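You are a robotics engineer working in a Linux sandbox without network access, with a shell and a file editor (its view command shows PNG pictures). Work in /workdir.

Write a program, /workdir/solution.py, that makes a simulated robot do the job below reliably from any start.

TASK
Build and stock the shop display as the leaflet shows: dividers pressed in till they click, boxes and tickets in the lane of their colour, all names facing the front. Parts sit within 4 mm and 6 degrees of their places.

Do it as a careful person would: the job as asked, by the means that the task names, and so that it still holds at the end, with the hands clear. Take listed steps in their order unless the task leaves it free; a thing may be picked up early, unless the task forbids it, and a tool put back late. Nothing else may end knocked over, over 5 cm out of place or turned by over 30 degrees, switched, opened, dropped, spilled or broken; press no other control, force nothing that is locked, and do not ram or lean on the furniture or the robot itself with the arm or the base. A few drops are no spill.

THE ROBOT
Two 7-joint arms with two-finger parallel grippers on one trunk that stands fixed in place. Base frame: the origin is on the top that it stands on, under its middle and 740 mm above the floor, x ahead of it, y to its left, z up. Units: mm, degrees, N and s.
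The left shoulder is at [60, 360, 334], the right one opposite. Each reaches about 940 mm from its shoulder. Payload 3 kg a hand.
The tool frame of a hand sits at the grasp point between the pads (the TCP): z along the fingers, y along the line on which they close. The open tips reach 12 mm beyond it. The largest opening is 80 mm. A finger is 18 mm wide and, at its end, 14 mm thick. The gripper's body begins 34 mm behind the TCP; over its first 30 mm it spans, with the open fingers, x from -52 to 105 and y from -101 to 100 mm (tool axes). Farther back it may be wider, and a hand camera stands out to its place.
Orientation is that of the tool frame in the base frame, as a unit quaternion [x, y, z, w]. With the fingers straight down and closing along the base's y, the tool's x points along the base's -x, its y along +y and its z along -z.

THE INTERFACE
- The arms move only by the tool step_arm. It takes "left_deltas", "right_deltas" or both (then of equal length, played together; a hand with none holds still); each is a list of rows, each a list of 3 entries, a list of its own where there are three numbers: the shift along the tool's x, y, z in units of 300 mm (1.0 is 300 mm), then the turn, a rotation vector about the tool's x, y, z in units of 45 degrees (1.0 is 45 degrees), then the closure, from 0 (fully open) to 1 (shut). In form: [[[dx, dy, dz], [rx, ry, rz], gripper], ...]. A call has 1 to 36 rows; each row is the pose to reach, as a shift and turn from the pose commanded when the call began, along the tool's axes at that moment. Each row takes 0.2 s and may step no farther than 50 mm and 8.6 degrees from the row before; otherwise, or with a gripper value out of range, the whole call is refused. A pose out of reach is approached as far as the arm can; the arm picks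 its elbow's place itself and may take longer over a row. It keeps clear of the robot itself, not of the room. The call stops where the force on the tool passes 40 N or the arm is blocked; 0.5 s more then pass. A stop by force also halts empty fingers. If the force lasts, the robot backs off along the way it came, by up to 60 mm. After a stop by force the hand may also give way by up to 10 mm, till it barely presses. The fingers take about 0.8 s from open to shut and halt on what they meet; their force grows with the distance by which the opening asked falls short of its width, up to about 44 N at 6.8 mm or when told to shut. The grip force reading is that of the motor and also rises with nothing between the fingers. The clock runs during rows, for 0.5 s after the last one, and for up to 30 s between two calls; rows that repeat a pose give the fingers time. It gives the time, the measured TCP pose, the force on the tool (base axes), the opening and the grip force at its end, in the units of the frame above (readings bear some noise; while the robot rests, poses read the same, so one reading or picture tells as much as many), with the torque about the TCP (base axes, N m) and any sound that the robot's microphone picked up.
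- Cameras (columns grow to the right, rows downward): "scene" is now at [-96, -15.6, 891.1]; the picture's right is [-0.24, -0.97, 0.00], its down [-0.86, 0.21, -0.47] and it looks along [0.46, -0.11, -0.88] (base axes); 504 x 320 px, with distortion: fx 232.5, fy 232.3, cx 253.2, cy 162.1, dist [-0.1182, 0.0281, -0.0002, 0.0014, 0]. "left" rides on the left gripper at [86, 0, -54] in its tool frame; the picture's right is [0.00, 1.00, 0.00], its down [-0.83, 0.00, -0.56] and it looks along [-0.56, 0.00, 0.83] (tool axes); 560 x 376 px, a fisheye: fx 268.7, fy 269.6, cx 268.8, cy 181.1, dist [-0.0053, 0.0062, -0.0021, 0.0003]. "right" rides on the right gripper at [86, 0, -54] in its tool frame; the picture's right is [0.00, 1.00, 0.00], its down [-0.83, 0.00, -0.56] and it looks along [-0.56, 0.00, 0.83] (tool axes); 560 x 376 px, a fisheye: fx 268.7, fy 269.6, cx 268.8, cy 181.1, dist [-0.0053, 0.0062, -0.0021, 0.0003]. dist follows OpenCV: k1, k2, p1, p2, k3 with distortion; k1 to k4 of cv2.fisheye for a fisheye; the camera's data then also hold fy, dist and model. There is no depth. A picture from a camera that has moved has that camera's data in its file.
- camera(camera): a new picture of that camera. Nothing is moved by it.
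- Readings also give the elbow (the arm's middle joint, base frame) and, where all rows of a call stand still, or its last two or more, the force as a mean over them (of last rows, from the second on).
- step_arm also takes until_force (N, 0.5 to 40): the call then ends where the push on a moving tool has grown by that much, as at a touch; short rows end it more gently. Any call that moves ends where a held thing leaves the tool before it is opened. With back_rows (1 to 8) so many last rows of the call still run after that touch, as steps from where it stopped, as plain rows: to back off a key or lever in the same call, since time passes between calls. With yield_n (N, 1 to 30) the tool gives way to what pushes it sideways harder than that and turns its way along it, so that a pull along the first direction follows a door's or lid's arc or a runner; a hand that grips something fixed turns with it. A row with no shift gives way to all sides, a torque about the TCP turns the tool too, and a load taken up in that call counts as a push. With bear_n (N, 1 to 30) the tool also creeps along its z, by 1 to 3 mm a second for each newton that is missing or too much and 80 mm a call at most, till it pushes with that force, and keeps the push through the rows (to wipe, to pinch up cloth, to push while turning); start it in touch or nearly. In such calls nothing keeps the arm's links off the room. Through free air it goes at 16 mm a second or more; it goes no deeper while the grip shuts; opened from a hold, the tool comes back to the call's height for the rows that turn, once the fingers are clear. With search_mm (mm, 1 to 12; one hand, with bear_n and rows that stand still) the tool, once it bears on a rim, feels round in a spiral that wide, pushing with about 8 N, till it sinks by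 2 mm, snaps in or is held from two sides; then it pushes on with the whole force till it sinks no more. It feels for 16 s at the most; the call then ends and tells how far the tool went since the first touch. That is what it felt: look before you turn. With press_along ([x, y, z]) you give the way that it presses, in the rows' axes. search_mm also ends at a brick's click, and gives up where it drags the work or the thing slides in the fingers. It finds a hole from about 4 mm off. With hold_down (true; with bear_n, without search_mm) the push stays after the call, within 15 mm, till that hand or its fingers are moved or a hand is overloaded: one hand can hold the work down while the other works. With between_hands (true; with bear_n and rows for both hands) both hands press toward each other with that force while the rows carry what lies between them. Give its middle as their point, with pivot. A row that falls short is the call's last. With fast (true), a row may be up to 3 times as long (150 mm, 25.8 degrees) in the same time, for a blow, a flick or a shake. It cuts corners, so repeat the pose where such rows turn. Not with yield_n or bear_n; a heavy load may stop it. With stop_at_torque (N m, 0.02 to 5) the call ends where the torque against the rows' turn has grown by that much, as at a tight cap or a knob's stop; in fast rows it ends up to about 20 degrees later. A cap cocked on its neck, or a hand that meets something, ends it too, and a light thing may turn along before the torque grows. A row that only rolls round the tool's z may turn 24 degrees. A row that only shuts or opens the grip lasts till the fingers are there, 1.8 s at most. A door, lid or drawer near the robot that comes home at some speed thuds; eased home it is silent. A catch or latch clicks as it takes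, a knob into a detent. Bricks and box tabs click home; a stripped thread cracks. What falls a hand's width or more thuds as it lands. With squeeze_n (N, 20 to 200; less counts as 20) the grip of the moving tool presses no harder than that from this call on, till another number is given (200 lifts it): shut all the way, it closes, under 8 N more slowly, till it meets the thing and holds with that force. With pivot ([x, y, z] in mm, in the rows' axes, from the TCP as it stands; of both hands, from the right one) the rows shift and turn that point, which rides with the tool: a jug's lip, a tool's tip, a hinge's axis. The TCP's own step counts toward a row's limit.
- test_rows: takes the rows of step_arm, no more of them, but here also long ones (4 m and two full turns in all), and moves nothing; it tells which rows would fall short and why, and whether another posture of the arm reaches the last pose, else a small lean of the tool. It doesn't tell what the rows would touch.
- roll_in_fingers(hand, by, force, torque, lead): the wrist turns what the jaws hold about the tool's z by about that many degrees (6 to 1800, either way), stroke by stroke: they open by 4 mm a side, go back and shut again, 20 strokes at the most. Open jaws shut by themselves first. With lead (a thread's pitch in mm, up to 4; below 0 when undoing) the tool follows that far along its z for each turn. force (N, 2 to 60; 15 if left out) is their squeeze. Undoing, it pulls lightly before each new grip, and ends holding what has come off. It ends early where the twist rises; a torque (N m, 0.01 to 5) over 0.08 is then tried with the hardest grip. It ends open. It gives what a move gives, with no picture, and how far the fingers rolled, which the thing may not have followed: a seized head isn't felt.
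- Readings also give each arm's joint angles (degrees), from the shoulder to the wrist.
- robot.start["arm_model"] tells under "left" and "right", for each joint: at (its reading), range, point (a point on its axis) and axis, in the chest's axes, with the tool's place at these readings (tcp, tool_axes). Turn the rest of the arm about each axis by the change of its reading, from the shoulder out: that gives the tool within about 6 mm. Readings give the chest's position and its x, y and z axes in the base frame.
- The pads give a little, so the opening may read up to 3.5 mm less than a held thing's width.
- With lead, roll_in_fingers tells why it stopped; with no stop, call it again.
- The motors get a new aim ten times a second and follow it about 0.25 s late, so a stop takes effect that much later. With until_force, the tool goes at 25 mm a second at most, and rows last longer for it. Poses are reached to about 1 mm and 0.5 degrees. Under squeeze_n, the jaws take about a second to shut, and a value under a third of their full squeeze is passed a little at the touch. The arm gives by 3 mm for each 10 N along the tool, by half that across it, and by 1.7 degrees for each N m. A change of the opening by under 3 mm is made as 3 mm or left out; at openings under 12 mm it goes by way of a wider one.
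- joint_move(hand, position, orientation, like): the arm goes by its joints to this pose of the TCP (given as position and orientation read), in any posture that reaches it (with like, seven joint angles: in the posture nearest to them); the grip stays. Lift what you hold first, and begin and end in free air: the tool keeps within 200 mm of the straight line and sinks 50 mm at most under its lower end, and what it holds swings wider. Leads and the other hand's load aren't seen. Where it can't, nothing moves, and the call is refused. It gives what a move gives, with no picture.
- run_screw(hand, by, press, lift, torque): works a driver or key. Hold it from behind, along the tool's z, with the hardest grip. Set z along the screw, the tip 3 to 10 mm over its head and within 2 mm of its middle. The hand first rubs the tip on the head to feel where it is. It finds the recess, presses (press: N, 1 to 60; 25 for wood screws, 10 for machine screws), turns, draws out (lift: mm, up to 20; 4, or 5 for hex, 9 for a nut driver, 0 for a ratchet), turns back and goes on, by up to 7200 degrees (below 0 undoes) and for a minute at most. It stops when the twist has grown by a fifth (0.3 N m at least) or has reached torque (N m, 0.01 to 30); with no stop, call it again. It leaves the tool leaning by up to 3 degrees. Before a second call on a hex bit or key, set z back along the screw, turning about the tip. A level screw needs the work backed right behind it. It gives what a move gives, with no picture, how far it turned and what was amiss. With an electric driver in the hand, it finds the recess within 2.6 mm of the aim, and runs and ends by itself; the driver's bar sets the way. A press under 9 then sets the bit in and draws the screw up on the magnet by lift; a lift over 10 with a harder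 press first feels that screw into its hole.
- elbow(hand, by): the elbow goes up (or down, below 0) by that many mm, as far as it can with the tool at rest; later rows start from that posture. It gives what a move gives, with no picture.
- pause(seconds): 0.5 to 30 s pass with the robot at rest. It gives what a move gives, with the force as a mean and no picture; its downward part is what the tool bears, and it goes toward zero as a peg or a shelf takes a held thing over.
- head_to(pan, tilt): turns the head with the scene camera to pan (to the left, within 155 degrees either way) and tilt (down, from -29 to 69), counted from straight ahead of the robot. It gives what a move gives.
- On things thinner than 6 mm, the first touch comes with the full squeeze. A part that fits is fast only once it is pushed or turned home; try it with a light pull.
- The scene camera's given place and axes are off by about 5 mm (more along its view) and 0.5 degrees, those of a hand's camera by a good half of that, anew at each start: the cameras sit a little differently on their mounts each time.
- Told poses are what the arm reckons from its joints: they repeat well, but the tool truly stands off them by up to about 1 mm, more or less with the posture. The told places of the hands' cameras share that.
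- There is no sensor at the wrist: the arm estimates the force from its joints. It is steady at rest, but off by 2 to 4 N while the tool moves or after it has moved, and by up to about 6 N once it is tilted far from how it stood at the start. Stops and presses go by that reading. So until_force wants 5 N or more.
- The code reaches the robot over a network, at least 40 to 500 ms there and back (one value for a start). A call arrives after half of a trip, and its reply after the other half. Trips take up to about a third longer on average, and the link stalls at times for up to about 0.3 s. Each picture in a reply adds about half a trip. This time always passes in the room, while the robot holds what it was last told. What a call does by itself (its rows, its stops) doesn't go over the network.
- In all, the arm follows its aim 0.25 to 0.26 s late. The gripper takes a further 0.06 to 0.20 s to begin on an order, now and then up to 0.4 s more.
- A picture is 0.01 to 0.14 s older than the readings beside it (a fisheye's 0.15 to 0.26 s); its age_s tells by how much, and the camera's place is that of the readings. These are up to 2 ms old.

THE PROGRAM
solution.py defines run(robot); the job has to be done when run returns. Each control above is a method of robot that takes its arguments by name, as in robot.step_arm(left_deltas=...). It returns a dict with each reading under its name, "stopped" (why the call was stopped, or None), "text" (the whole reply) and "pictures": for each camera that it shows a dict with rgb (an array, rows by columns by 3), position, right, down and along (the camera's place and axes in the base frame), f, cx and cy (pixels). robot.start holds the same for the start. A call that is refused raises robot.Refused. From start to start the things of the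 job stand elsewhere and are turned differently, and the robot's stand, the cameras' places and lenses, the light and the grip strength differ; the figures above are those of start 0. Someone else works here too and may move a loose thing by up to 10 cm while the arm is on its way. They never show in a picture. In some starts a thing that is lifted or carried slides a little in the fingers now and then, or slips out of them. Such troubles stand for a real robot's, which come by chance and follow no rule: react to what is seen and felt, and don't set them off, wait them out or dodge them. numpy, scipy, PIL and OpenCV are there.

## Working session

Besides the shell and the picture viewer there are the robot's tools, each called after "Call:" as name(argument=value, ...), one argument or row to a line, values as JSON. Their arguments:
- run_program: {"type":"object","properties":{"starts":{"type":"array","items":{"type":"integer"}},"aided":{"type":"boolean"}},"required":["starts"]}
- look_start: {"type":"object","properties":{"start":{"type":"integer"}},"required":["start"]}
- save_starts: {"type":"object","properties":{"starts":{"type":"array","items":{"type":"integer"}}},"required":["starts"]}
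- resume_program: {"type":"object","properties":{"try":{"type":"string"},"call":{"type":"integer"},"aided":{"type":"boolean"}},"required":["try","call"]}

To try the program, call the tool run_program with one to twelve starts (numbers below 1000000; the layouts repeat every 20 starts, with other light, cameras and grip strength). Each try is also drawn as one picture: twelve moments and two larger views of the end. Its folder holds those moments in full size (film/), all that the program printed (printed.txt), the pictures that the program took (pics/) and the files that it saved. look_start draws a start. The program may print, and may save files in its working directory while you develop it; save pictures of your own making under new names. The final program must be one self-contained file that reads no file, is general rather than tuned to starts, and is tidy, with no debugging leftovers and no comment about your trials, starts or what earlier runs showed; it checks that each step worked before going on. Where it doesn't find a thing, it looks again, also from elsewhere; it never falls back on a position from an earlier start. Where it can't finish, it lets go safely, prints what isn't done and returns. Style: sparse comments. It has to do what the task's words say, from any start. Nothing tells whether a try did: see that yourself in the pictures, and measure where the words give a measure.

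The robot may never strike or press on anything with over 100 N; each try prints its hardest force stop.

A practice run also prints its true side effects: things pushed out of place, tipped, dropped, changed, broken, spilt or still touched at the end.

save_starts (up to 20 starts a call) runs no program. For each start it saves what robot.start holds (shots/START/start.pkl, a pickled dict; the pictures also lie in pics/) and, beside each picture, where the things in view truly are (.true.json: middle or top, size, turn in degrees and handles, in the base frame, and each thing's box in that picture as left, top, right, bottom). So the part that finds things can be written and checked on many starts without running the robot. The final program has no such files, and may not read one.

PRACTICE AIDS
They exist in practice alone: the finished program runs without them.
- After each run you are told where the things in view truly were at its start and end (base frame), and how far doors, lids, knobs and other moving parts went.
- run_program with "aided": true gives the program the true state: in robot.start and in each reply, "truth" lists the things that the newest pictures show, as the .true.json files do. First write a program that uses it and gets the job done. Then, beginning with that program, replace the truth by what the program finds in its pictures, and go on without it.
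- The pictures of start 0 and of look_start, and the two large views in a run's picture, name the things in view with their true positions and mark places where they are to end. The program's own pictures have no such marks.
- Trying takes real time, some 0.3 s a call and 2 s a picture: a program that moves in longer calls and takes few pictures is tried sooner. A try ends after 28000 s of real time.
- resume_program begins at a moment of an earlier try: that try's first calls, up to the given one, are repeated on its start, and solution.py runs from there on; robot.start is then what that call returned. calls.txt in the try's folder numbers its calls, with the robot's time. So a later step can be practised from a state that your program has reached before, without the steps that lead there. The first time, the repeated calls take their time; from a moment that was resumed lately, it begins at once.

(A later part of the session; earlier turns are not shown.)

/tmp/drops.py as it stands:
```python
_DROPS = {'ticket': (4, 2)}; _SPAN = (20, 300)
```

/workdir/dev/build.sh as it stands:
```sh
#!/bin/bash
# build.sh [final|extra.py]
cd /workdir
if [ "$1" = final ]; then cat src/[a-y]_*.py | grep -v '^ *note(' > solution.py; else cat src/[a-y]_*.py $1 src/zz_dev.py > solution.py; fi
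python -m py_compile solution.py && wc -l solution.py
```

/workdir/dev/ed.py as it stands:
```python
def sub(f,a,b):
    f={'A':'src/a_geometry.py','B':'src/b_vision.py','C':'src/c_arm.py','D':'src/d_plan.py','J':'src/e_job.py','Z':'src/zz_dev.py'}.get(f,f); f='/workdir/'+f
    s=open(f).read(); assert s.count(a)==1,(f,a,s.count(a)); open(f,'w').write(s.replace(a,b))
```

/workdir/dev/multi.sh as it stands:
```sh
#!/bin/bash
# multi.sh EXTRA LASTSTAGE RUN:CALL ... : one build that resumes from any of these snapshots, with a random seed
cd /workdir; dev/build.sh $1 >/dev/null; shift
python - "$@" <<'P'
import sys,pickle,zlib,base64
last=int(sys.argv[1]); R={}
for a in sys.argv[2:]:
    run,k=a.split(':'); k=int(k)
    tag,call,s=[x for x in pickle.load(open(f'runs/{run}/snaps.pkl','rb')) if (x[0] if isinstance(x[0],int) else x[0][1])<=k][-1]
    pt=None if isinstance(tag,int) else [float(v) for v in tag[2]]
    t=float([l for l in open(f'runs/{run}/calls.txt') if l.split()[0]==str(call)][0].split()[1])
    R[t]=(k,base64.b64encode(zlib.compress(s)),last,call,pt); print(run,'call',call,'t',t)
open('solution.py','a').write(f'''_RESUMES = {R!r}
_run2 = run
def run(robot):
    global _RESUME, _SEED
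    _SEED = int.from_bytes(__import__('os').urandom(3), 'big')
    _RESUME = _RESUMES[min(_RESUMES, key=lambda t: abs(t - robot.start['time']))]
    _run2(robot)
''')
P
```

Call:
resume_program(
  try="062_start274",
  call=383,
  aided=true,
)

```text
start 274: the program ran to its end; ended at 1106 s after 256 calls; force stops 0; side effects: none; picture: runs/068_start274/film.png
truly, at the start (base frame, mm): front rail middle [390.0, -360.0, 26.0], turned -90.0 degrees; back panel middle [460.0, -360.0, 85.0], turned -90.0 degrees; teal floss box middle [338.0, 250.0, 45.0], turned -84.0 degrees; teal floss box middle [438.0, 80.0, 45.0], turned -100.0 degrees; teal price ticket middle [253.0, 170.0, 28.0], turned -90.0 degrees; orange plaster box middle [338.0, 165.0, 45.0], turned -20.0 degrees; orange plaster box middle [438.0, 250.0, 45.0], turned -90.0 degrees; orange price ticket middle [253.0, 90.0, 28.0], turned -90.0 degrees; purple cotton bud box middle [338.0, 80.0, 45.0], turned -98.0 degrees; purple cotton bud box middle [455.0, 184.0, 45.0], turned 48.0 degrees; purple price ticket middle [253.0, 250.0, 28.0], turned -90.0 degrees; lane divider middle [283.0, -275.0, 42.0], turned -90.0 degrees; lane divider middle [283.0, -331.0, 42.0], turned -90.0 degrees; lane divider middle [283.0, -387.0, 42.0], turned -90.0 degrees; lane divider middle [283.0, -443.0, 42.0], turned -90.0 degrees; display leaflet middle [615.0, 230.0, 133.0], turned -91.0 degrees
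truly, at the end (base frame, mm): front rail middle [308.0, -90.0, 35.0], turned -90.0 degrees; back panel middle [395.0, -89.0, 94.0], turned -90.0 degrees; teal floss box middle [374.0, -36.0, 90.0], turned -90.0 degrees; teal floss box middle [330.0, -36.0, 66.0], turned -91.0 degrees; teal price ticket middle [307.0, -36.0, 41.0], turned -90.0 degrees; orange plaster box middle [330.0, -91.0, 66.0], turned -90.0 degrees; orange plaster box middle [374.0, -90.0, 90.0], turned -90.0 degrees; orange price ticket middle [307.0, -90.0, 41.0], turned -90.0 degrees; purple cotton bud box middle [331.0, -142.0, 66.0], turned -90.0 degrees; purple cotton bud box middle [375.0, -144.0, 90.0], turned -90.0 degrees; purple price ticket middle [308.0, -144.0, 41.0], turned -90.0 degrees; lane divider middle [353.0, -9.0, 51.0], turned -90.0 degrees; lane divider middle [353.0, -63.0, 51.0], turned -90.0 degrees; lane divider middle [353.0, -117.0, 51.0], turned -90.0 degrees; lane divider middle [353.0, -171.0, 51.0], turned -90.0 degrees; display base middle [353.0, -90.0, 34.0], turned -90.0 degrees
Trouble with the orange ticket: the held thing left the tool.
Trouble with the purple ticket: the held thing left the tool.
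The display is built and stocked.
```

```bash
cd /workdir && for r in 064_start281 065_start281 066_start274 067_start274 068_start274; do echo == $r; grep -E "DROPPED|stock|front|print |plan|TROUBLE|pocket|lower" runs/$r/notes.txt | cut -c1-210; done | head -150
```

```text
== 064_start281
[2] plan [('orange ticket', 'right', [-5.0, 0.0, 44.0], 40, [258.0, 9.0, 29.0])] 1
[16] lower ticket False 0.2 [ 0.3 -0.3  0.6] 
[31] pocket orange left (0, -1, 0) <err [-1.1  0.6 -0.3] yaw -0 tilt 0>
[40] plan [('teal ticket', 'right', [0.0, 0.0, 34.0], 40, [203.0, 190.0, 9.0])] 11
[53] lower ticket True -0.7 [ 0.6 -2.  -0.3] 
[60] plan [('teal ticket', 'right', [-5.0, 0.0, 44.0], 40, [258.0, 63.0, 29.0])] 6
[74] lower ticket False 0.2 [ 0.  -1.3  0.8] 
[89] pocket teal left (0, 0, 1) <err [-1.  -0.4 -0.3] yaw -0 tilt 0>
[103] plan [('purple ticket', 'left', [0.0, 0.0, 34.0], 40, [204.0, 269.0, 9.0])] 20
[115] lower ticket True 9.3 [ 6.8 -2.6  3.9] 
[116] lower ticket True 8.7 [ 5.9 -3.1  5.4] 
[120] lower ticket True 11.9 [ 3.7 -1.8  4.7] 
[121] lower ticket True 11.9 [ 3.5 -1.3  4.1] 
[125] lower ticket True -0.4 [ 3.9 -1.   2.6] 
[136] plan [('purple ticket', 'right', [0.0, 0.0, 34.0], 40, [203.0, 190.0, 9.0])] 12
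[149] lower ticket True -0.2 [ 0.4 -1.5  0.6] 
[156] plan [('purple ticket', 'right', [-5.0, 0.0, 44.0], 40, [258.0, -45.0, 29.0])] 7
[170] lower ticket False 0.4 [ 1.1 -1.4  0. ] 
[186] pocket purple left (0, 0, 0) <err [-1.1 -0.4 -0.2] yaw -0 tilt 0>
[199] pocket orange left (0, -1, 1) <err [-1.1  0.6 -0.3] yaw -0 tilt 0>
[202] pocket teal left (0, 0, 1) <err [-1.  -0.4 -0.3] yaw -0 tilt 0>
[205] pocket purple left (0, 0, 0) <err [-1.1 -0.4 -0.2] yaw -0 tilt 0>
== 065_start281
[2] plan [('orange ticket', 'right', [-5.0, 0.0, 44.0], 40, [258.0, 9.0, 29.0])] 1
[16] lower ticket False 0.5 [ 0.5 -0.5  1.2] 
[31] pocket orange left (0, 0, 1) <err [-1.1  0.6 -0.3] yaw -0 tilt 0>
[40] plan [('teal ticket', 'right', [0.0, 0.0, 34.0], 40, [204.0, 190.0, 9.0])] 13
[53] lower ticket True -0.2 [ 0.6 -2.6  0.8] 
[60] plan [('teal ticket', 'right', [-5.0, 0.0, 44.0], 40, [258.0, 63.0, 29.0])] 6
[71] DROPPED teal ticket [252.3  63.2 184.2]
[71] TROUBLE the held thing left the tool
[82] stock [('teal ticket', array([213.,  62.,  10.]), 180, 0.96, 0.0)]
[93] plan [('purple ticket', 'left', [0.0, 0.0, 34.0], 40, [204.0, 269.0, 9.0])] 15
[105] lower ticket True 9.5 [ 5.6 -1.7  3.2] 
[106] lower ticket True 9.4 [ 5.3 -1.1  2.9] 
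[110] lower ticket True 11.8 [ 4.9 -0.7  4.6] 
[111] lower ticket True 11.7 [ 4.8 -0.7  4.4] 
[115] lower ticket True -0.2 [ 3.4 -1.1  4. ] 
[126] plan [('purple ticket', 'right', [0.0, 0.0, 34.0], 40, [203.0, 191.0, 9.0])] 12
[139] lower ticket True 0.0 [ 0.5 -2.   0.4] 
[146] plan [('purple ticket', 'right', [-5.0, 0.0, 44.0], 40, [258.0, -45.0, 29.0])] 7
[160] lower ticket False 0.2 [ 1.3 -0.3  0.5] 
[176] pocket purple left (0, 0, 0) <err [-1.1 -0.4 -0.2] yaw -0 tilt 0>
[191] front teal ticket 4.9547429522626984e-05 8.953915140182955e-06 0.8152804934874955 [   0.06   -0.01 -179.93] <err [ 1.  -0.2 -2. ] yaw 0 tilt 90>
[203] plan [('teal ticket', 'right', [12.0, 0.0, 10.0], 40, [390.0, 184.0, 157.0]), ('teal ticket', 'left', [-5.0, 0.0, 44.0], 40, [258.0, 63.0, 29.0])] 24
[206] print 4.9547429522626984e-05 8.88453261161945e-05 [90.  0.  0.]
[206] TROUBLE the teal ticket is the other way round
[217] stock [('teal ticket', array([214.,  63.,   9.]), 90, 0.96, 0.0)]
[219] plan [('teal ticket', 'right', [15.0, -10.0, 19.0], 38, [253.0, 208.0, 10.0])] 30
[234] print 8.884510744976485e-05 4.466267172975088e-05 [-180.   -0.   -0.]
[234] TROUBLE the teal ticket is the other way round
[246] stock [('teal ticket', array([214.,  63.,   9.]), -90, 0.96, 0.0)]
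[248] plan [('teal ticket', 'right', [15.0, 10.0, 19.0], 38, [253.0, 170.0, 10.0])] 30
[263] print 4.466267172998773e-05 0.00011322416897144645 [-90.  -0.  -0.]
[263] TROUBLE the teal ticket is the other way round
[275] stock [('teal ticket', array([211.,  63.,  10.]), 0, 0.96, 0.0)]
[277] plan [('teal ticket', 'right', [12.0, 0.0, 19.0], 40, [262.0, 198.0, 10.0])] 27
[281] print 0.00011322395030476516 0.00016233030181251004 [0. 0. 0.]
[290] lower ticket True -0.2 [-0.7 -1.1  0.2] 
[310] front teal ticket 0.00016233030181251004 1.117713726493942e-05 0.9085632100926272 [ -0.07  -0.2  -89.72] <err [-1.1 -0.4 -0.9] yaw -90 tilt 90>
[322] plan [('teal ticket', 'left', [15.0, 0.0, 6.0], 40, [390.0, 208.0, 156.0]), ('teal ticket', 'right', [-5.0, 0.0, 44.0], 40, [258.0, 63.0, 29.0])] 22
[325] print 0.00016233030181251004 0.00010795757015973421 [0. 0. 0.]
[335] print 0.00010795757015973421 0.7049181524392545 [0. 0. 0.]
[350] lower ticket False 0.3 [ 0.9 -1.1  0.3] 
[365] pocket teal left (0, -1, 0) <err [-1.  -0.4 -0.3] yaw -0 tilt 0>
[378] pocket orange left (0, 0, 0) <err [-1.1  0.6 -0.3] yaw -0 tilt 0>
[381] pocket purple left (0, -1, 0) <err [-1.1  0.6 -0.2] yaw -0 tilt 0>
[384] pocket teal left (0, 0, 0) <err [-1.  -0.4 -0.3] yaw -0 tilt 0>
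== 066_start274
[7] plan [('orange ticket', 'left', [-6.0, 0.0, 43.0], 40, [308.0, -90.0, 30.0])] 9
[18] DROPPED orange ticket [265.  30. 184.]
[18] TROUBLE the held thing left the tool
[29] stock [('teal ticket', array([253., 172.,  28.]), 0, 0.64, 0.55), ('orange ticket', array([293.,  30.,  10.]), -1, 0.98, 0.74)]
[36] plan [('teal ticket', 'right', [-5.0, 0.0, 44.0], 40, [308.0, -36.0, 30.0])] 10
[50] lower ticket False 0.2 [-0.6  2.3 -0.2] 
[65] pocket teal left (0, -1, -2) <err [0.6 0.2 0.4] yaw -1 tilt 0>
[75] plan [('purple ticket', 'right', [-5.0, 0.0, 44.0], 40, [253.0, 251.0, 9.0])] 10
[88] lower ticket True 0.8 [-2.4  1.2 -1.5] 
[97] plan [('purple ticket', 'left', [-7.0, 0.0, 42.0], 40, [308.0, -144.0, 30.0])] 9
[108] DROPPED purple ticket [277.8  82.3 183.1]
[108] TROUBLE the held thing left the tool
[119] stock [('orange ticket', array([293.,  30.,  10.]), -1, 0.98, 0.74), ('purple ticket', array([226.,  80.,  15.]), -155, 0.8, 0.74)]
[131] front orange ticket 0.7378730042265655 0.7649514963116228 0.9473255830130826 [ 0.01 -0.07 -0.03] <err [-0.5 -0.4 -0.2] yaw -1 tilt 90>
[146] plan [('orange ticket', 'left', [-15.0, 6.0, 19.0], 38, [373.0, 96.0, 276.0]), ('orange ticket', 'right', [0.0, -17.0, 12.0], 3, [379.0, 85.0, 207.0]), ('orange ticket', 'left', [-5.0, 0.0, 44.0], 40, [30
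[149] print 0.7649514963116228 0.7921673917187642 [0. 0. 0.]
[159] print 0.7921673917187642 0.0 [-90.   0.   0.]
[174] print 0.7921673917187642 0.7277273196536507 [0. 0. 0.]
[188] lower ticket False -0.0 [ 0.7 -1.2 -0.9] 
[201] pocket orange left (0, -1, -1) <err [0.1 0.2 0.4] yaw -1 tilt 0>
[211] front purple ticket 0.739879409643487 0.7643689719160046 0.848877816508069 [-0.21 -0.99  0.43] <err [ 0.2 -0.7  0.6] yaw -1 tilt 108>
[221] plan [('purple ticket', 'right', [-12.0, 0.0, 10.0], 40, [383.0, 88.0, 256.0]), ('purple ticket', 'left', [-5.0, 0.0, 44.0], 40, [308.0, -144.0, 30.0])] 21
[224] print 0.7643689719160046 0.7603519929993476 [0. 0. 0.]
[235] print 0.7603519929993476 0.6849228550573314 [0. 0. 0.]
[249] lower ticket False 0.1 [ 1.  -2.4 -0.1] 
[259] pocket purple left (0, -1, 0) <err [-0.3  0.2  0.3] yaw -1 tilt 0>
[275] pocket teal left (0, -1, -1) <err [0.6 0.2 0.4] yaw -1 tilt 0>
[278] pocket orange left (0, -1, 0) <err [0.1 0.2 0.4] yaw -1 tilt 0>
[281] pocket purple left (0, -1, -1) <err [-0.3  0.2  0.3] yaw -1 tilt 0>
== 067_start274
[7] plan [('orange ticket', 'left', [-6.0, 0.0, 43.0], 40, [308.0, -90.0, 30.0])] 10
[18] DROPPED orange ticket [265.4  30.2 183.6]
[18] TROUBLE the held thing left the tool
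[29] stock [('teal ticket', array([253., 172.,  28.]), 0, 0.64, 0.55), ('orange ticket', array([293.,  30.,  10.]), 0, 0.97, 0.73)]
[36] plan [('teal ticket', 'right', [-5.0, 0.0, 44.0], 40, [308.0, -36.0, 30.0])] 10
[50] lower ticket False -0.3 [-0.9  1.4 -1.2] 
[65] pocket teal left (0, -1, -2) <err [1.6 0.2 0.4] yaw -1 tilt 0>
[75] plan [('purple ticket', 'right', [-5.0, 0.0, 44.0], 40, [253.0, 251.0, 9.0])] 11
[86] DROPPED purple ticket [369.9 250.6 104.8]
[86] TROUBLE the held thing left the tool
[105] stock [('purple ticket', array([395., 250.,  10.]), 0, 0.98, 0.73)]
[118] front orange ticket 0.7328653162878527 0.7670724319807745 0.972357918514273 [-0.02  0.   -0.16] <err [-0.1 -0.  -0.6] yaw -1 tilt 90>
[133] plan [('orange ticket', 'left', [-15.0, 6.0, 19.0], 38, [373.0, 96.0, 276.0]), ('orange ticket', 'right', [0.0, -17.0, 12.0], 3, [379.0, 85.0, 207.0]), ('orange ticket', 'left', [-5.0, 0.0, 44.0], 40, [30
[136] print 0.7670724319807745 0.8001534722603642 [0. 0. 0.]
[146] print 0.8001534722603642 0.0 [-90.  -0.   0.]
[161] print 0.8001534722603642 0.7235512746829965 [0. 0. 0.]
[175] lower ticket False 0.3 [ 1.6 -0.8  0.4] 
[188] pocket orange left (0, -1, 0) <err [0.1 0.2 0.4] yaw -1 tilt 0>
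[201] front purple ticket 0.7328646090402443 0.7526614232408516 0.9786131122738388 [ 0.02 -0.11 -0.12] <err [-0.8 -0.8 -0.1] yaw -0 tilt 90>
[210] plan [('purple ticket', 'right', [-12.0, 0.0, 10.0], 40, [383.0, 88.0, 256.0]), ('purple ticket', 'left', [-5.0, 0.0, 44.0], 40, [308.0, -144.0, 30.0])] 16
[213] print 0.7526614232408516 0.7428751496137654 [0. 0. 0.]
[224] print 0.7428751496137654 0.692013677658252 [0. 0. 0.]
[238] lower ticket False 0.1 [ 0.1 -1.3 -0.8] 
[248] pocket purple left (0, -1, 0) <err [-1.3  0.2  0.3] yaw -1 tilt 0>
[264] pocket teal left (0, -1, -1) <err [0.6 0.2 0.4] yaw -1 tilt 0>
[267] pocket orange left (0, -1, 0) <err [0.1 0.2 0.4] yaw -1 tilt 0>
[270] pocket purple left (0, -1, 1) <err [-1.3  0.2  0.3] yaw -1 tilt 0>
== 068_start274
[7] plan [('orange ticket', 'left', [-6.0, 0.0, 43.0], 40, [308.0, -90.0, 30.0])] 8
[18] DROPPED orange ticket [248.5  87.1 102. ]
[18] TROUBLE the held thing left the tool
[35] stock [('teal ticket', array([253., 172.,  28.]), 0, 0.64, 0.55), ('purple ticket', array([253., 251.,  28.]), 0, 0.67, 0.84), ('orange ticket', array([253.,  88.,  28.]), 0, 0.83, 0.5)]
[42] plan [('teal ticket', 'right', [-5.0, 0.0, 44.0], 40, [308.0, -36.0, 30.0])] 9
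[56] lower ticket False 1.0 [-0.7  0.3 -2. ] 
[71] pocket teal left (0, 0, -2) <err [1.6 0.2 0.4] yaw -1 tilt 0>
[81] plan [('purple ticket', 'right', [-5.0, 0.0, 44.0], 40, [253.0, 251.0, 9.0])] 12
[92] DROPPED purple ticket [247.9 250.3 103.9]
[92] TROUBLE the held thing left the tool
[111] stock [('orange ticket', array([253.,  88.,  28.]), 0, 0.83, 0.5), ('purple ticket', array([253., 251.,  28.]), 0, 0.86, 0.05)]
[127] front orange ticket 0.5011323056764451 0.703954068279416 0.9535236118775655 [ 0.08 -0.18 -0.8 ] <err [ 0.3 -0.5  0.4] yaw -1 tilt 0>
[134] plan [('orange ticket', 'right', [-6.0, 0.0, 43.0], 40, [308.0, -90.0, 30.0])] 8
[137] print 0.703954068279416 0.04993362102801585 [0. 0. 0.]
[148] lower ticket False -0.2 [-1.8  1.6 -2.2] 
[163] pocket orange left (0, -1, 0) <err [0.1 0.2 0.4] yaw -1 tilt 0>
[176] front purple ticket 0.04998254086601716 0.496119026806132 0.9207258512746 [-0.04 -0.11 -0.81] <err [0.4 0.5 0.1] yaw -1 tilt 0>
[185] plan [('purple ticket', 'right', [-5.0, 0.0, 44.0], 40, [253.0, 250.0, 9.0])] 11
[188] print 0.496119026806132 0.7805658964916589 [0. 0. 0.]
[198] lower ticket True 0.2 [-0.9  1.2 -1.9] 
[207] plan [('purple ticket', 'left', [-7.0, 0.0, 42.0], 40, [308.0, -144.0, 30.0])] 7
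[222] lower ticket False 0.5 [ 1.1 -0.4  0.8] 
```

```bash
cd /workdir && python - <<'P'
import sys; sys.path.insert(0,'dev')
from ed import sub
sub('B', """    misfit = (np.minimum(weight, 1) * (prints - ink / weight) ** 2).sum(1) - (3 if any_way else 25) * rise
""", """    expected = 3 * np.eye(len(poses))[0] if any_way else 25 * rise
    misfit = (np.minimum(weight, 1) * (prints - ink / weight) ** 2).sum(1) - expected
""")
P
echo "_DROPS = {'ticket': 4, 'box': 6, 'divider': 4}; _SPAN = (20, 300)" > /tmp/drops.py; dev/build.sh /tmp/drops.py; rm -rf /tmp/src_069; cp -r src /tmp/src_069
```

```text
2219 solution.py
```

Call:
run_program(
  starts=[282,283,284,285,286,287,288,289],
  aided=true,
)

```text
start 282: the program ran to its end; ended at 1656 s after 860 calls; force stops 0; side effects: none; picture: runs/069_start282/film.png
truly, at the start (base frame, mm): front rail middle [466.0, -70.0, 11.0], turned -76.0 degrees; back panel middle [410.0, -310.0, 85.0], turned -90.0 degrees; teal floss box middle [288.0, 300.0, 45.0], turned -84.0 degrees; teal floss box middle [388.0, 130.0, 45.0], turned -100.0 degrees; teal price ticket middle [203.0, 220.0, 28.0], turned -90.0 degrees; orange plaster box middle [288.0, 215.0, 45.0], turned -20.0 degrees; orange plaster box middle [388.0, 300.0, 45.0], turned -90.0 degrees; orange price ticket middle [203.0, 140.0, 28.0], turned -90.0 degrees; purple cotton bud box middle [291.0, 154.0, 45.0], turned 110.0 degrees; purple cotton bud box middle [407.0, 209.0, 45.0], turned 73.0 degrees; purple price ticket middle [203.0, 300.0, 28.0], turned -90.0 degrees; lane divider middle [233.0, -225.0, 42.0], turned -90.0 degrees; lane divider middle [233.0, -281.0, 42.0], turned -90.0 degrees; lane divider middle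 [233.0, -337.0, 42.0], turned -90.0 degrees; lane divider middle [233.0, -393.0, 42.0], turned -90.0 degrees; display leaflet middle [567.0, 263.0, 133.0], turned -92.0 degrees
truly, at the end (base frame, mm): front rail middle [257.0, -40.0, 35.0], turned -90.0 degrees; back panel middle [346.0, -40.0, 94.0], turned -90.0 degrees; teal floss box middle [325.0, 13.0, 90.0], turned -90.0 degrees; teal floss box middle [280.0, 15.0, 66.0], turned -91.0 degrees; teal price ticket middle [257.0, 14.0, 41.0], turned -90.0 degrees; orange plaster box middle [279.0, -41.0, 66.0], turned -91.0 degrees; orange plaster box middle [323.0, -40.0, 90.0], turned -91.0 degrees; orange price ticket middle [257.0, -41.0, 41.0], turned -90.0 degrees; purple cotton bud box middle [322.0, -94.0, 90.0], turned -91.0 degrees; purple cotton bud box middle [280.0, -94.0, 66.0], turned -91.0 degrees; purple price ticket middle [256.0, -94.0, 41.0], turned -90.0 degrees; lane divider middle [303.0, 41.0, 51.0], turned -90.0 degrees; lane divider middle [302.0, -67.0, 51.0], turned -90.0 degrees; lane divider middle [302.0, -121.0, 51.0], turned -90.0 degrees; lane divider middle [303.0, -13.0, 51.0], turned -90.0 degrees
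Trouble with the divider: the held thing left the tool.
Trouble with the rail: the rail is not where it was.
Trouble with the purple box: the held thing left the tool.
Trouble with the orange ticket: the held thing left the tool.
The display is built and stocked.

start 283: the program ran to its end; ended at 1315 s after 754 calls; force stops 1, the hardest at 40 N; side effects: none; picture: runs/069_start283/film.png
truly, at the start (base frame, mm): front rail middle [399.0, -146.0, 26.0], turned 93.0 degrees; back panel middle [411.0, -360.0, 85.0], turned -90.0 degrees; teal floss box middle [288.0, 250.0, 45.0], turned -84.0 degrees; teal floss box middle [388.0, 80.0, 45.0], turned -100.0 degrees; teal price ticket middle [203.0, 170.0, 28.0], turned -90.0 degrees; orange plaster box middle [288.0, 165.0, 45.0], turned -20.0 degrees; orange plaster box middle [388.0, 250.0, 45.0], turned -90.0 degrees; orange price ticket middle [203.0, 90.0, 28.0], turned -90.0 degrees; purple cotton bud box middle [288.0, 80.0, 45.0], turned -98.0 degrees; purple cotton bud box middle [408.0, 177.0, 45.0], turned 172.0 degrees; purple price ticket middle [203.0, 250.0, 28.0], turned -90.0 degrees; lane divider middle [233.0, -275.0, 42.0], turned -90.0 degrees; lane divider middle [233.0, -331.0, 42.0], turned -90.0 degrees; lane divider middle [233.0, -387.0, 42.0], turned -90.0 degrees; lane divider middle [233.0, -443.0, 42.0], turned -90.0 degrees; display leaflet middle [562.0, 253.0, 133.0], turned -89.0 degrees
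truly, at the end (base frame, mm): front rail middle [257.0, -89.0, 35.0], turned -90.0 degrees; back panel middle [344.0, -90.0, 94.0], turned -90.0 degrees; teal floss box middle [324.0, -36.0, 90.0], turned -90.0 degrees; teal floss box middle [280.0, -37.0, 66.0], turned -90.0 degrees; teal price ticket middle [257.0, -36.0, 41.0], turned -90.0 degrees; orange plaster box middle [280.0, -91.0, 66.0], turned -91.0 degrees; orange plaster box middle [323.0, -91.0, 90.0], turned -90.0 degrees; orange price ticket middle [256.0, -90.0, 41.0], turned -90.0 degrees; purple cotton bud box middle [280.0, -143.0, 66.0], turned -90.0 degrees; purple cotton bud box middle [322.0, -144.0, 90.0], turned -90.0 degrees; purple price ticket middle [256.0, -143.0, 41.0], turned -90.0 degrees; lane divider middle [303.0, -9.0, 51.0], turned -91.0 degrees; lane divider middle [302.0, -117.0, 51.0], turned -90.0 degrees; lane divider middle [302.0, -171.0, 51.0], turned -90.0 degrees; lane divider middle [303.0, -63.0, 51.0], turned -90.0 degrees; display base middle [302.0, -90.0, 34.0], turned -90.0 degrees
Trouble with the divider: the held thing left the tool.
Trouble with the orange box: the held thing left the tool.
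Trouble with the orange ticket: the held thing left the tool.
Trouble with the orange ticket: the orange ticket is the other way round.
The display is built and stocked.

start 284: the program ran to its end; ended at 1576 s after 797 calls; force stops 1, the hardest at 40 N; side effects: none; picture: runs/069_start284/film.png
truly, at the start (base frame, mm): front rail middle [434.0, -259.0, 26.0], turned -96.0 degrees; back panel middle [460.0, -260.0, 85.0], turned -90.0 degrees; teal floss box middle [338.0, 350.0, 45.0], turned -84.0 degrees; teal floss box middle [438.0, 180.0, 45.0], turned -100.0 degrees; teal price ticket middle [253.0, 270.0, 28.0], turned -90.0 degrees; orange plaster box middle [338.0, 265.0, 45.0], turned -20.0 degrees; orange plaster box middle [455.0, 331.0, 45.0], turned 96.0 degrees; orange price ticket middle [253.0, 190.0, 28.0], turned -90.0 degrees; purple cotton bud box middle [338.0, 180.0, 45.0], turned -98.0 degrees; purple cotton bud box middle [438.0, 265.0, 45.0], turned -76.0 degrees; purple price ticket middle [253.0, 350.0, 28.0], turned -90.0 degrees; lane divider middle [283.0, -175.0, 42.0], turned -90.0 degrees; lane divider middle [283.0, -231.0, 42.0], turned -90.0 degrees; lane divider middle [283.0, -287.0, 42.0], turned -90.0 degrees; lane divider middle [283.0, -343.0, 42.0], turned -90.0 degrees; display leaflet middle [623.0, 340.0, 133.0], turned -90.0 degrees
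truly, at the end (base frame, mm): front rail middle [308.0, 9.0, 35.0], turned -90.0 degrees; back panel middle [395.0, 10.0, 94.0], turned -90.0 degrees; teal floss box middle [373.0, 64.0, 90.0], turned -90.0 degrees; teal floss box middle [330.0, 64.0, 66.0], turned -90.0 degrees; teal price ticket middle [307.0, 64.0, 41.0], turned -90.0 degrees; orange plaster box middle [329.0, 10.0, 66.0], turned -90.0 degrees; orange plaster box middle [373.0, 8.0, 90.0], turned -90.0 degrees; orange price ticket middle [308.0, 10.0, 41.0], turned -90.0 degrees; purple cotton bud box middle [331.0, -44.0, 66.0], turned -90.0 degrees; purple cotton bud box middle [374.0, -45.0, 90.0], turned -90.0 degrees; purple price ticket middle [307.0, -45.0, 41.0], turned -90.0 degrees; lane divider middle [353.0, 91.0, 51.0], turned -90.0 degrees; lane divider middle [353.0, 37.0, 51.0], turned -90.0 degrees; lane divider middle [353.0, -17.0, 51.0], turned -90.0 degrees; lane divider middle [353.0, -71.0, 51.0], turned -90.0 degrees
Trouble with the divider: the held thing left the tool.
Trouble with the teal box: the held thing left the tool.
Trouble with the teal ticket: the held thing left the tool.
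The display is built and stocked.

start 285: the program ran to its end; ended at 3367 s after 1587 calls; force stops 1, the hardest at 40 N; side effects: none; picture: runs/069_start285/film.png
truly, at the start (base frame, mm): front rail middle [376.0, -248.0, 26.0], turned -82.0 degrees; back panel middle [411.0, -310.0, 85.0], turned -90.0 degrees; teal floss box middle [288.0, 300.0, 45.0], turned -84.0 degrees; teal floss box middle [368.0, 143.0, 45.0], turned -80.0 degrees; teal price ticket middle [203.0, 220.0, 28.0], turned -90.0 degrees; orange plaster box middle [288.0, 215.0, 45.0], turned -20.0 degrees; orange plaster box middle [388.0, 300.0, 45.0], turned -90.0 degrees; orange price ticket middle [203.0, 140.0, 28.0], turned -90.0 degrees; purple cotton bud box middle [288.0, 130.0, 45.0], turned -98.0 degrees; purple cotton bud box middle [388.0, 215.0, 45.0], turned -76.0 degrees; purple price ticket middle [203.0, 300.0, 28.0], turned -90.0 degrees; lane divider middle [233.0, -225.0, 42.0], turned -90.0 degrees; lane divider middle [233.0, -281.0, 42.0], turned -90.0 degrees; lane divider middle [233.0, -337.0, 42.0], turned -90.0 degrees; lane divider middle [233.0, -393.0, 42.0], turned -90.0 degrees; display leaflet middle [559.0, 288.0, 133.0], turned -89.0 degrees
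truly, at the end (base frame, mm): front rail middle [258.0, -43.0, 35.0], turned -89.0 degrees; back panel middle [345.0, -41.0, 94.0], turned -89.0 degrees; teal floss box middle [322.0, 12.0, 90.0], turned -89.0 degrees; teal floss box middle [280.0, 10.0, 66.0], turned -89.0 degrees; teal price ticket middle [257.0, 11.0, 41.0], turned -89.0 degrees; orange plaster box middle [280.0, -42.0, 66.0], turned -89.0 degrees; orange plaster box middle [324.0, -42.0, 90.0], turned -88.0 degrees; orange price ticket middle [258.0, -43.0, 41.0], turned -89.0 degrees; purple cotton bud box middle [282.0, -98.0, 66.0], turned -89.0 degrees; purple cotton bud box middle [325.0, -96.0, 90.0], turned -89.0 degrees; purple price ticket middle [259.0, -98.0, 41.0], turned -89.0 degrees; lane divider middle [302.0, 39.0, 51.0], turned -89.0 degrees; lane divider middle [303.0, -15.0, 51.0], turned -89.0 degrees; lane divider middle [305.0, -123.0, 51.0], turned -89.0 degrees; lane divider middle [304.0, -69.0, 51.0], turned -89.0 degrees
Trouble with the divider: the held thing left the tool.
Trouble with the divider: the divider does not go in.
Trouble with the divider: the fingers missed the divider.
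Trouble with the divider: the divider does not go in.
Trouble with the divider: the fingers met something beside the divider.
Trouble with the divider: the fingers met something beside the divider.
Trouble with the divider: the fingers missed the divider.
Trouble with the rail: the rail is the other way round.
Trouble with the rail: stopped in row 4 (left hand): the held thing left the tool.
Trouble with the orange box: the held thing left the tool.
Trouble with the purple ticket: the held thing left the tool.
Trouble with the purple ticket: the purple ticket is not where it was.
Trouble with the purple ticket: the purple ticket is the other way round.
The display is built and stocked.

start 286: the program ran to its end; ended at 2135 s after 1059 calls; force stops 0; side effects: none; picture: runs/069_start286/film.png
truly, at the start (base frame, mm): front rail middle [390.0, -360.0, 26.0], turned -90.0 degrees; back panel middle [460.0, -360.0, 85.0], turned -90.0 degrees; teal floss box middle [338.0, 250.0, 45.0], turned -84.0 degrees; teal floss box middle [438.0, 80.0, 45.0], turned -100.0 degrees; teal price ticket middle [253.0, 170.0, 28.0], turned -90.0 degrees; orange plaster box middle [348.0, 154.0, 45.0], turned -66.0 degrees; orange plaster box middle [457.0, 241.0, 45.0], turned -95.0 degrees; orange price ticket middle [253.0, 90.0, 28.0], turned -90.0 degrees; purple cotton bud box middle [338.0, 80.0, 45.0], turned -98.0 degrees; purple cotton bud box middle [438.0, 165.0, 45.0], turned -76.0 degrees; purple price ticket middle [253.0, 250.0, 28.0], turned -90.0 degrees; lane divider middle [283.0, -275.0, 42.0], turned -90.0 degrees; lane divider middle [283.0, -331.0, 42.0], turned -90.0 degrees; lane divider middle [283.0, -387.0, 42.0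], turned -90.0 degrees; lane divider middle [283.0, -443.0, 42.0], turned -90.0 degrees; display leaflet middle [608.0, 233.0, 133.0], turned -90.0 degrees
truly, at the end (base frame, mm): front rail middle [306.0, -89.0, 35.0], turned -90.0 degrees; back panel middle [394.0, -90.0, 94.0], turned -91.0 degrees; teal floss box middle [372.0, -35.0, 90.0], turned -91.0 degrees; teal floss box middle [329.0, -36.0, 66.0], turned -91.0 degrees; teal price ticket middle [307.0, -35.0, 41.0], turned -90.0 degrees; orange plaster box middle [331.0, -90.0, 66.0], turned -91.0 degrees; orange plaster box middle [373.0, -91.0, 90.0], turned -91.0 degrees; orange price ticket middle [306.0, -89.0, 41.0], turned -90.0 degrees; purple cotton bud box middle [328.0, -143.0, 66.0], turned -91.0 degrees; purple cotton bud box middle [371.0, -143.0, 90.0], turned -91.0 degrees; purple price ticket middle [306.0, -143.0, 41.0], turned -90.0 degrees; lane divider middle [353.0, -9.0, 51.0], turned -90.0 degrees; lane divider middle [352.0, -63.0, 51.0], turned -90.0 degrees; lane divider middle [352.0, -171.0, 51.0], turned -91.0 degrees; lane divider middle [352.0, -117.0, 51.0], turned -91.0 degrees; display base middle [352.0, -90.0, 34.0], turned -90.0 degrees
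Trouble with the divider: stopped in row 3 (right hand): the held thing left the tool.
Trouble with the purple box: the held thing left the tool.
Trouble with the purple ticket: the held thing left the tool.
Trouble with the purple ticket: stopped in row 7 (left hand): the held thing left the tool.
The display is built and stocked.

start 287: the program ran to its end; ended at 636 s after 255 calls; force stops 0; side effects: none; picture: runs/069_start287/film.png
truly, at the start (base frame, mm): front rail middle [340.0, -410.0, 26.0], turned -90.0 degrees; back panel middle [410.0, -410.0, 85.0], turned -90.0 degrees; teal floss box middle [288.0, 200.0, 45.0], turned -84.0 degrees; teal floss box middle [388.0, 30.0, 45.0], turned -100.0 degrees; teal price ticket middle [203.0, 120.0, 28.0], turned -90.0 degrees; orange plaster box middle [288.0, 115.0, 45.0], turned -20.0 degrees; orange plaster box middle [394.0, 216.0, 45.0], turned -131.0 degrees; orange price ticket middle [203.0, 40.0, 28.0], turned -90.0 degrees; purple cotton bud box middle [288.0, 30.0, 45.0], turned -98.0 degrees; purple cotton bud box middle [388.0, 115.0, 45.0], turned -76.0 degrees; purple price ticket middle [203.0, 200.0, 28.0], turned -90.0 degrees; lane divider middle [233.0, -325.0, 42.0], turned -90.0 degrees; lane divider middle [233.0, -381.0, 42.0], turned -90.0 degrees; lane divider middle [233.0, -437.0, 42.0], turned -90.0 degrees; lane divider middle [233.0, -493.0, 42.0], turned -90.0 degrees; display leaflet middle [566.0, 143.0, 133.0], turned -88.0 degrees
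truly, at the end (base frame, mm): front rail middle [340.0, -410.0, 26.0], turned -90.0 degrees; back panel middle [410.0, -410.0, 85.0], turned -90.0 degrees; teal floss box middle [288.0, 200.0, 45.0], turned -84.0 degrees; teal floss box middle [388.0, 30.0, 45.0], turned -100.0 degrees; teal price ticket middle [203.0, 120.0, 28.0], turned -90.0 degrees; orange plaster box middle [288.0, 115.0, 45.0], turned -20.0 degrees; orange plaster box middle [394.0, 216.0, 45.0], turned -131.0 degrees; orange price ticket middle [203.0, 40.0, 28.0], turned -90.0 degrees; purple cotton bud box middle [288.0, 30.0, 45.0], turned -98.0 degrees; purple cotton bud box middle [388.0, 115.0, 45.0], turned -76.0 degrees; purple price ticket middle [203.0, 200.0, 28.0], turned -90.0 degrees; lane divider middle [302.0, -59.0, 51.0], turned -90.0 degrees; lane divider middle [302.0, -113.0, 51.0], turned -89.0 degrees; lane divider middle [303.0, -167.0, 51.0], turned -89.0 degrees; lane divider middle [277.0, -366.0, 24.0], turned -164.0 degrees; display base middle [303.0, -140.0, 34.0], turned -90.0 degrees
Trouble with the divider: the held thing left the tool.
Trouble with the divider: no hand can get at it.
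Trouble with the divider: no hand can get at it.
Trouble with the divider: no hand can get at it.
Trouble with the divider: no hand can get at it.
Stopped: too many attempts with the divider failed.
Not done: divider, rail, purple box, orange box, teal box, purple box, orange box, teal box, panel, orange ticket, teal ticket, purple ticket.

start 288: the program ran to its end; ended at 1718 s after 854 calls; force stops 0; side effects: none; picture: runs/069_start288/film.png
truly, at the start (base frame, mm): front rail middle [390.0, -260.0, 26.0], turned -90.0 degrees; back panel middle [460.0, -260.0, 85.0], turned -90.0 degrees; teal floss box middle [338.0, 350.0, 45.0], turned -84.0 degrees; teal floss box middle [456.0, 178.0, 45.0], turned 110.0 degrees; teal price ticket middle [253.0, 270.0, 28.0], turned -90.0 degrees; orange plaster box middle [338.0, 265.0, 45.0], turned -20.0 degrees; orange plaster box middle [438.0, 350.0, 45.0], turned -90.0 degrees; orange price ticket middle [253.0, 190.0, 28.0], turned -90.0 degrees; purple cotton bud box middle [351.0, 182.0, 45.0], turned 176.0 degrees; purple cotton bud box middle [438.0, 265.0, 45.0], turned -76.0 degrees; purple price ticket middle [253.0, 350.0, 28.0], turned -90.0 degrees; lane divider middle [283.0, -175.0, 42.0], turned -90.0 degrees; lane divider middle [283.0, -231.0, 42.0], turned -90.0 degrees; lane divider middle [283.0, -287.0, 42.0], turned -90.0 degrees; lane divider middle [283.0, -343.0, 42.0], turned -90.0 degrees; display leaflet middle [615.0, 350.0, 133.0], turned -92.0 degrees
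truly, at the end (base frame, mm): front rail middle [308.0, 10.0, 35.0], turned -90.0 degrees; back panel middle [395.0, 10.0, 94.0], turned -90.0 degrees; teal floss box middle [372.0, 63.0, 90.0], turned -90.0 degrees; teal floss box middle [331.0, 63.0, 66.0], turned -90.0 degrees; teal price ticket middle [306.0, 65.0, 41.0], turned -90.0 degrees; orange plaster box middle [375.0, 10.0, 90.0], turned -90.0 degrees; orange plaster box middle [332.0, 10.0, 66.0], turned -90.0 degrees; orange price ticket middle [307.0, 10.0, 41.0], turned -90.0 degrees; purple cotton bud box middle [332.0, -45.0, 66.0], turned -90.0 degrees; purple cotton bud box middle [373.0, -45.0, 90.0], turned -90.0 degrees; purple price ticket middle [308.0, -44.0, 41.0], turned -90.0 degrees; lane divider middle [353.0, 91.0, 51.0], turned -90.0 degrees; lane divider middle [353.0, 37.0, 51.0], turned -90.0 degrees; lane divider middle [353.0, -17.0, 51.0], turned -90.0 degrees; lane divider middle [353.0, -71.0, 51.0], turned -90.0 degrees
Trouble with the divider: the held thing left the tool.
Trouble with the orange box: the held thing left the tool.
Trouble with the orange box: the fingers met something beside the orange box.
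Trouble with the purple ticket: the held thing left the tool.
The display is built and stocked.

start 289: the program ran to its end; ended at 3501 s after 1344 calls; force stops 1, the hardest at 40 N; side effects: none; picture: runs/069_start289/film.png
truly, at the start (base frame, mm): front rail middle [390.0, -260.0, 26.0], turned -90.0 degrees; back panel middle [460.0, -260.0, 85.0], turned -90.0 degrees; teal floss box middle [338.0, 350.0, 45.0], turned -84.0 degrees; teal floss box middle [438.0, 180.0, 45.0], turned -100.0 degrees; teal price ticket middle [253.0, 270.0, 28.0], turned -90.0 degrees; orange plaster box middle [337.0, 253.0, 45.0], turned -41.0 degrees; orange plaster box middle [438.0, 350.0, 45.0], turned -90.0 degrees; orange price ticket middle [253.0, 190.0, 28.0], turned -90.0 degrees; purple cotton bud box middle [338.0, 180.0, 45.0], turned -98.0 degrees; purple cotton bud box middle [438.0, 265.0, 45.0], turned -76.0 degrees; purple price ticket middle [253.0, 350.0, 28.0], turned -90.0 degrees; lane divider middle [283.0, -175.0, 42.0], turned -90.0 degrees; lane divider middle [283.0, -231.0, 42.0], turned -90.0 degrees; lane divider middle [283.0, -287.0, 42.0], turned -90.0 degrees; lane divider middle [283.0, -343.0, 42.0], turned -90.0 degrees; display leaflet middle [613.0, 334.0, 133.0], turned -89.0 degrees
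truly, at the end (base frame, mm): front rail middle [307.0, 10.0, 35.0], turned -90.0 degrees; back panel middle [459.0, -131.0, 85.0], turned -90.0 degrees; teal floss box middle [373.0, 63.0, 90.0], turned -91.0 degrees; teal floss box middle [331.0, 63.0, 66.0], turned -91.0 degrees; teal price ticket middle [253.0, 270.0, 28.0], turned -90.0 degrees; orange plaster box middle [329.0, 10.0, 66.0], turned -90.0 degrees; orange plaster box middle [373.0, 10.0, 90.0], turned -90.0 degrees; orange price ticket middle [253.0, 192.0, 28.0], turned -90.0 degrees; purple cotton bud box middle [234.0, 145.0, 22.0], turned -83.0 degrees; purple cotton bud box middle [329.0, -43.0, 66.0], turned -91.0 degrees; purple price ticket middle [253.0, 350.0, 28.0], turned -90.0 degrees; lane divider middle [353.0, 91.0, 51.0], turned -91.0 degrees; lane divider middle [353.0, 37.0, 51.0], turned -91.0 degrees; lane divider middle [352.0, -71.0, 51.0], turned -91.0 degrees; lane divider middle [352.0, -17.0, 51.0], turned -90.0 degrees
Trouble with the divider: the held thing left the tool.
Trouble with the purple box: the held thing left the tool.
Stopped: too many attempts with the purple box failed.
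Not done: purple box, panel, orange ticket, teal ticket, purple ticket.
```

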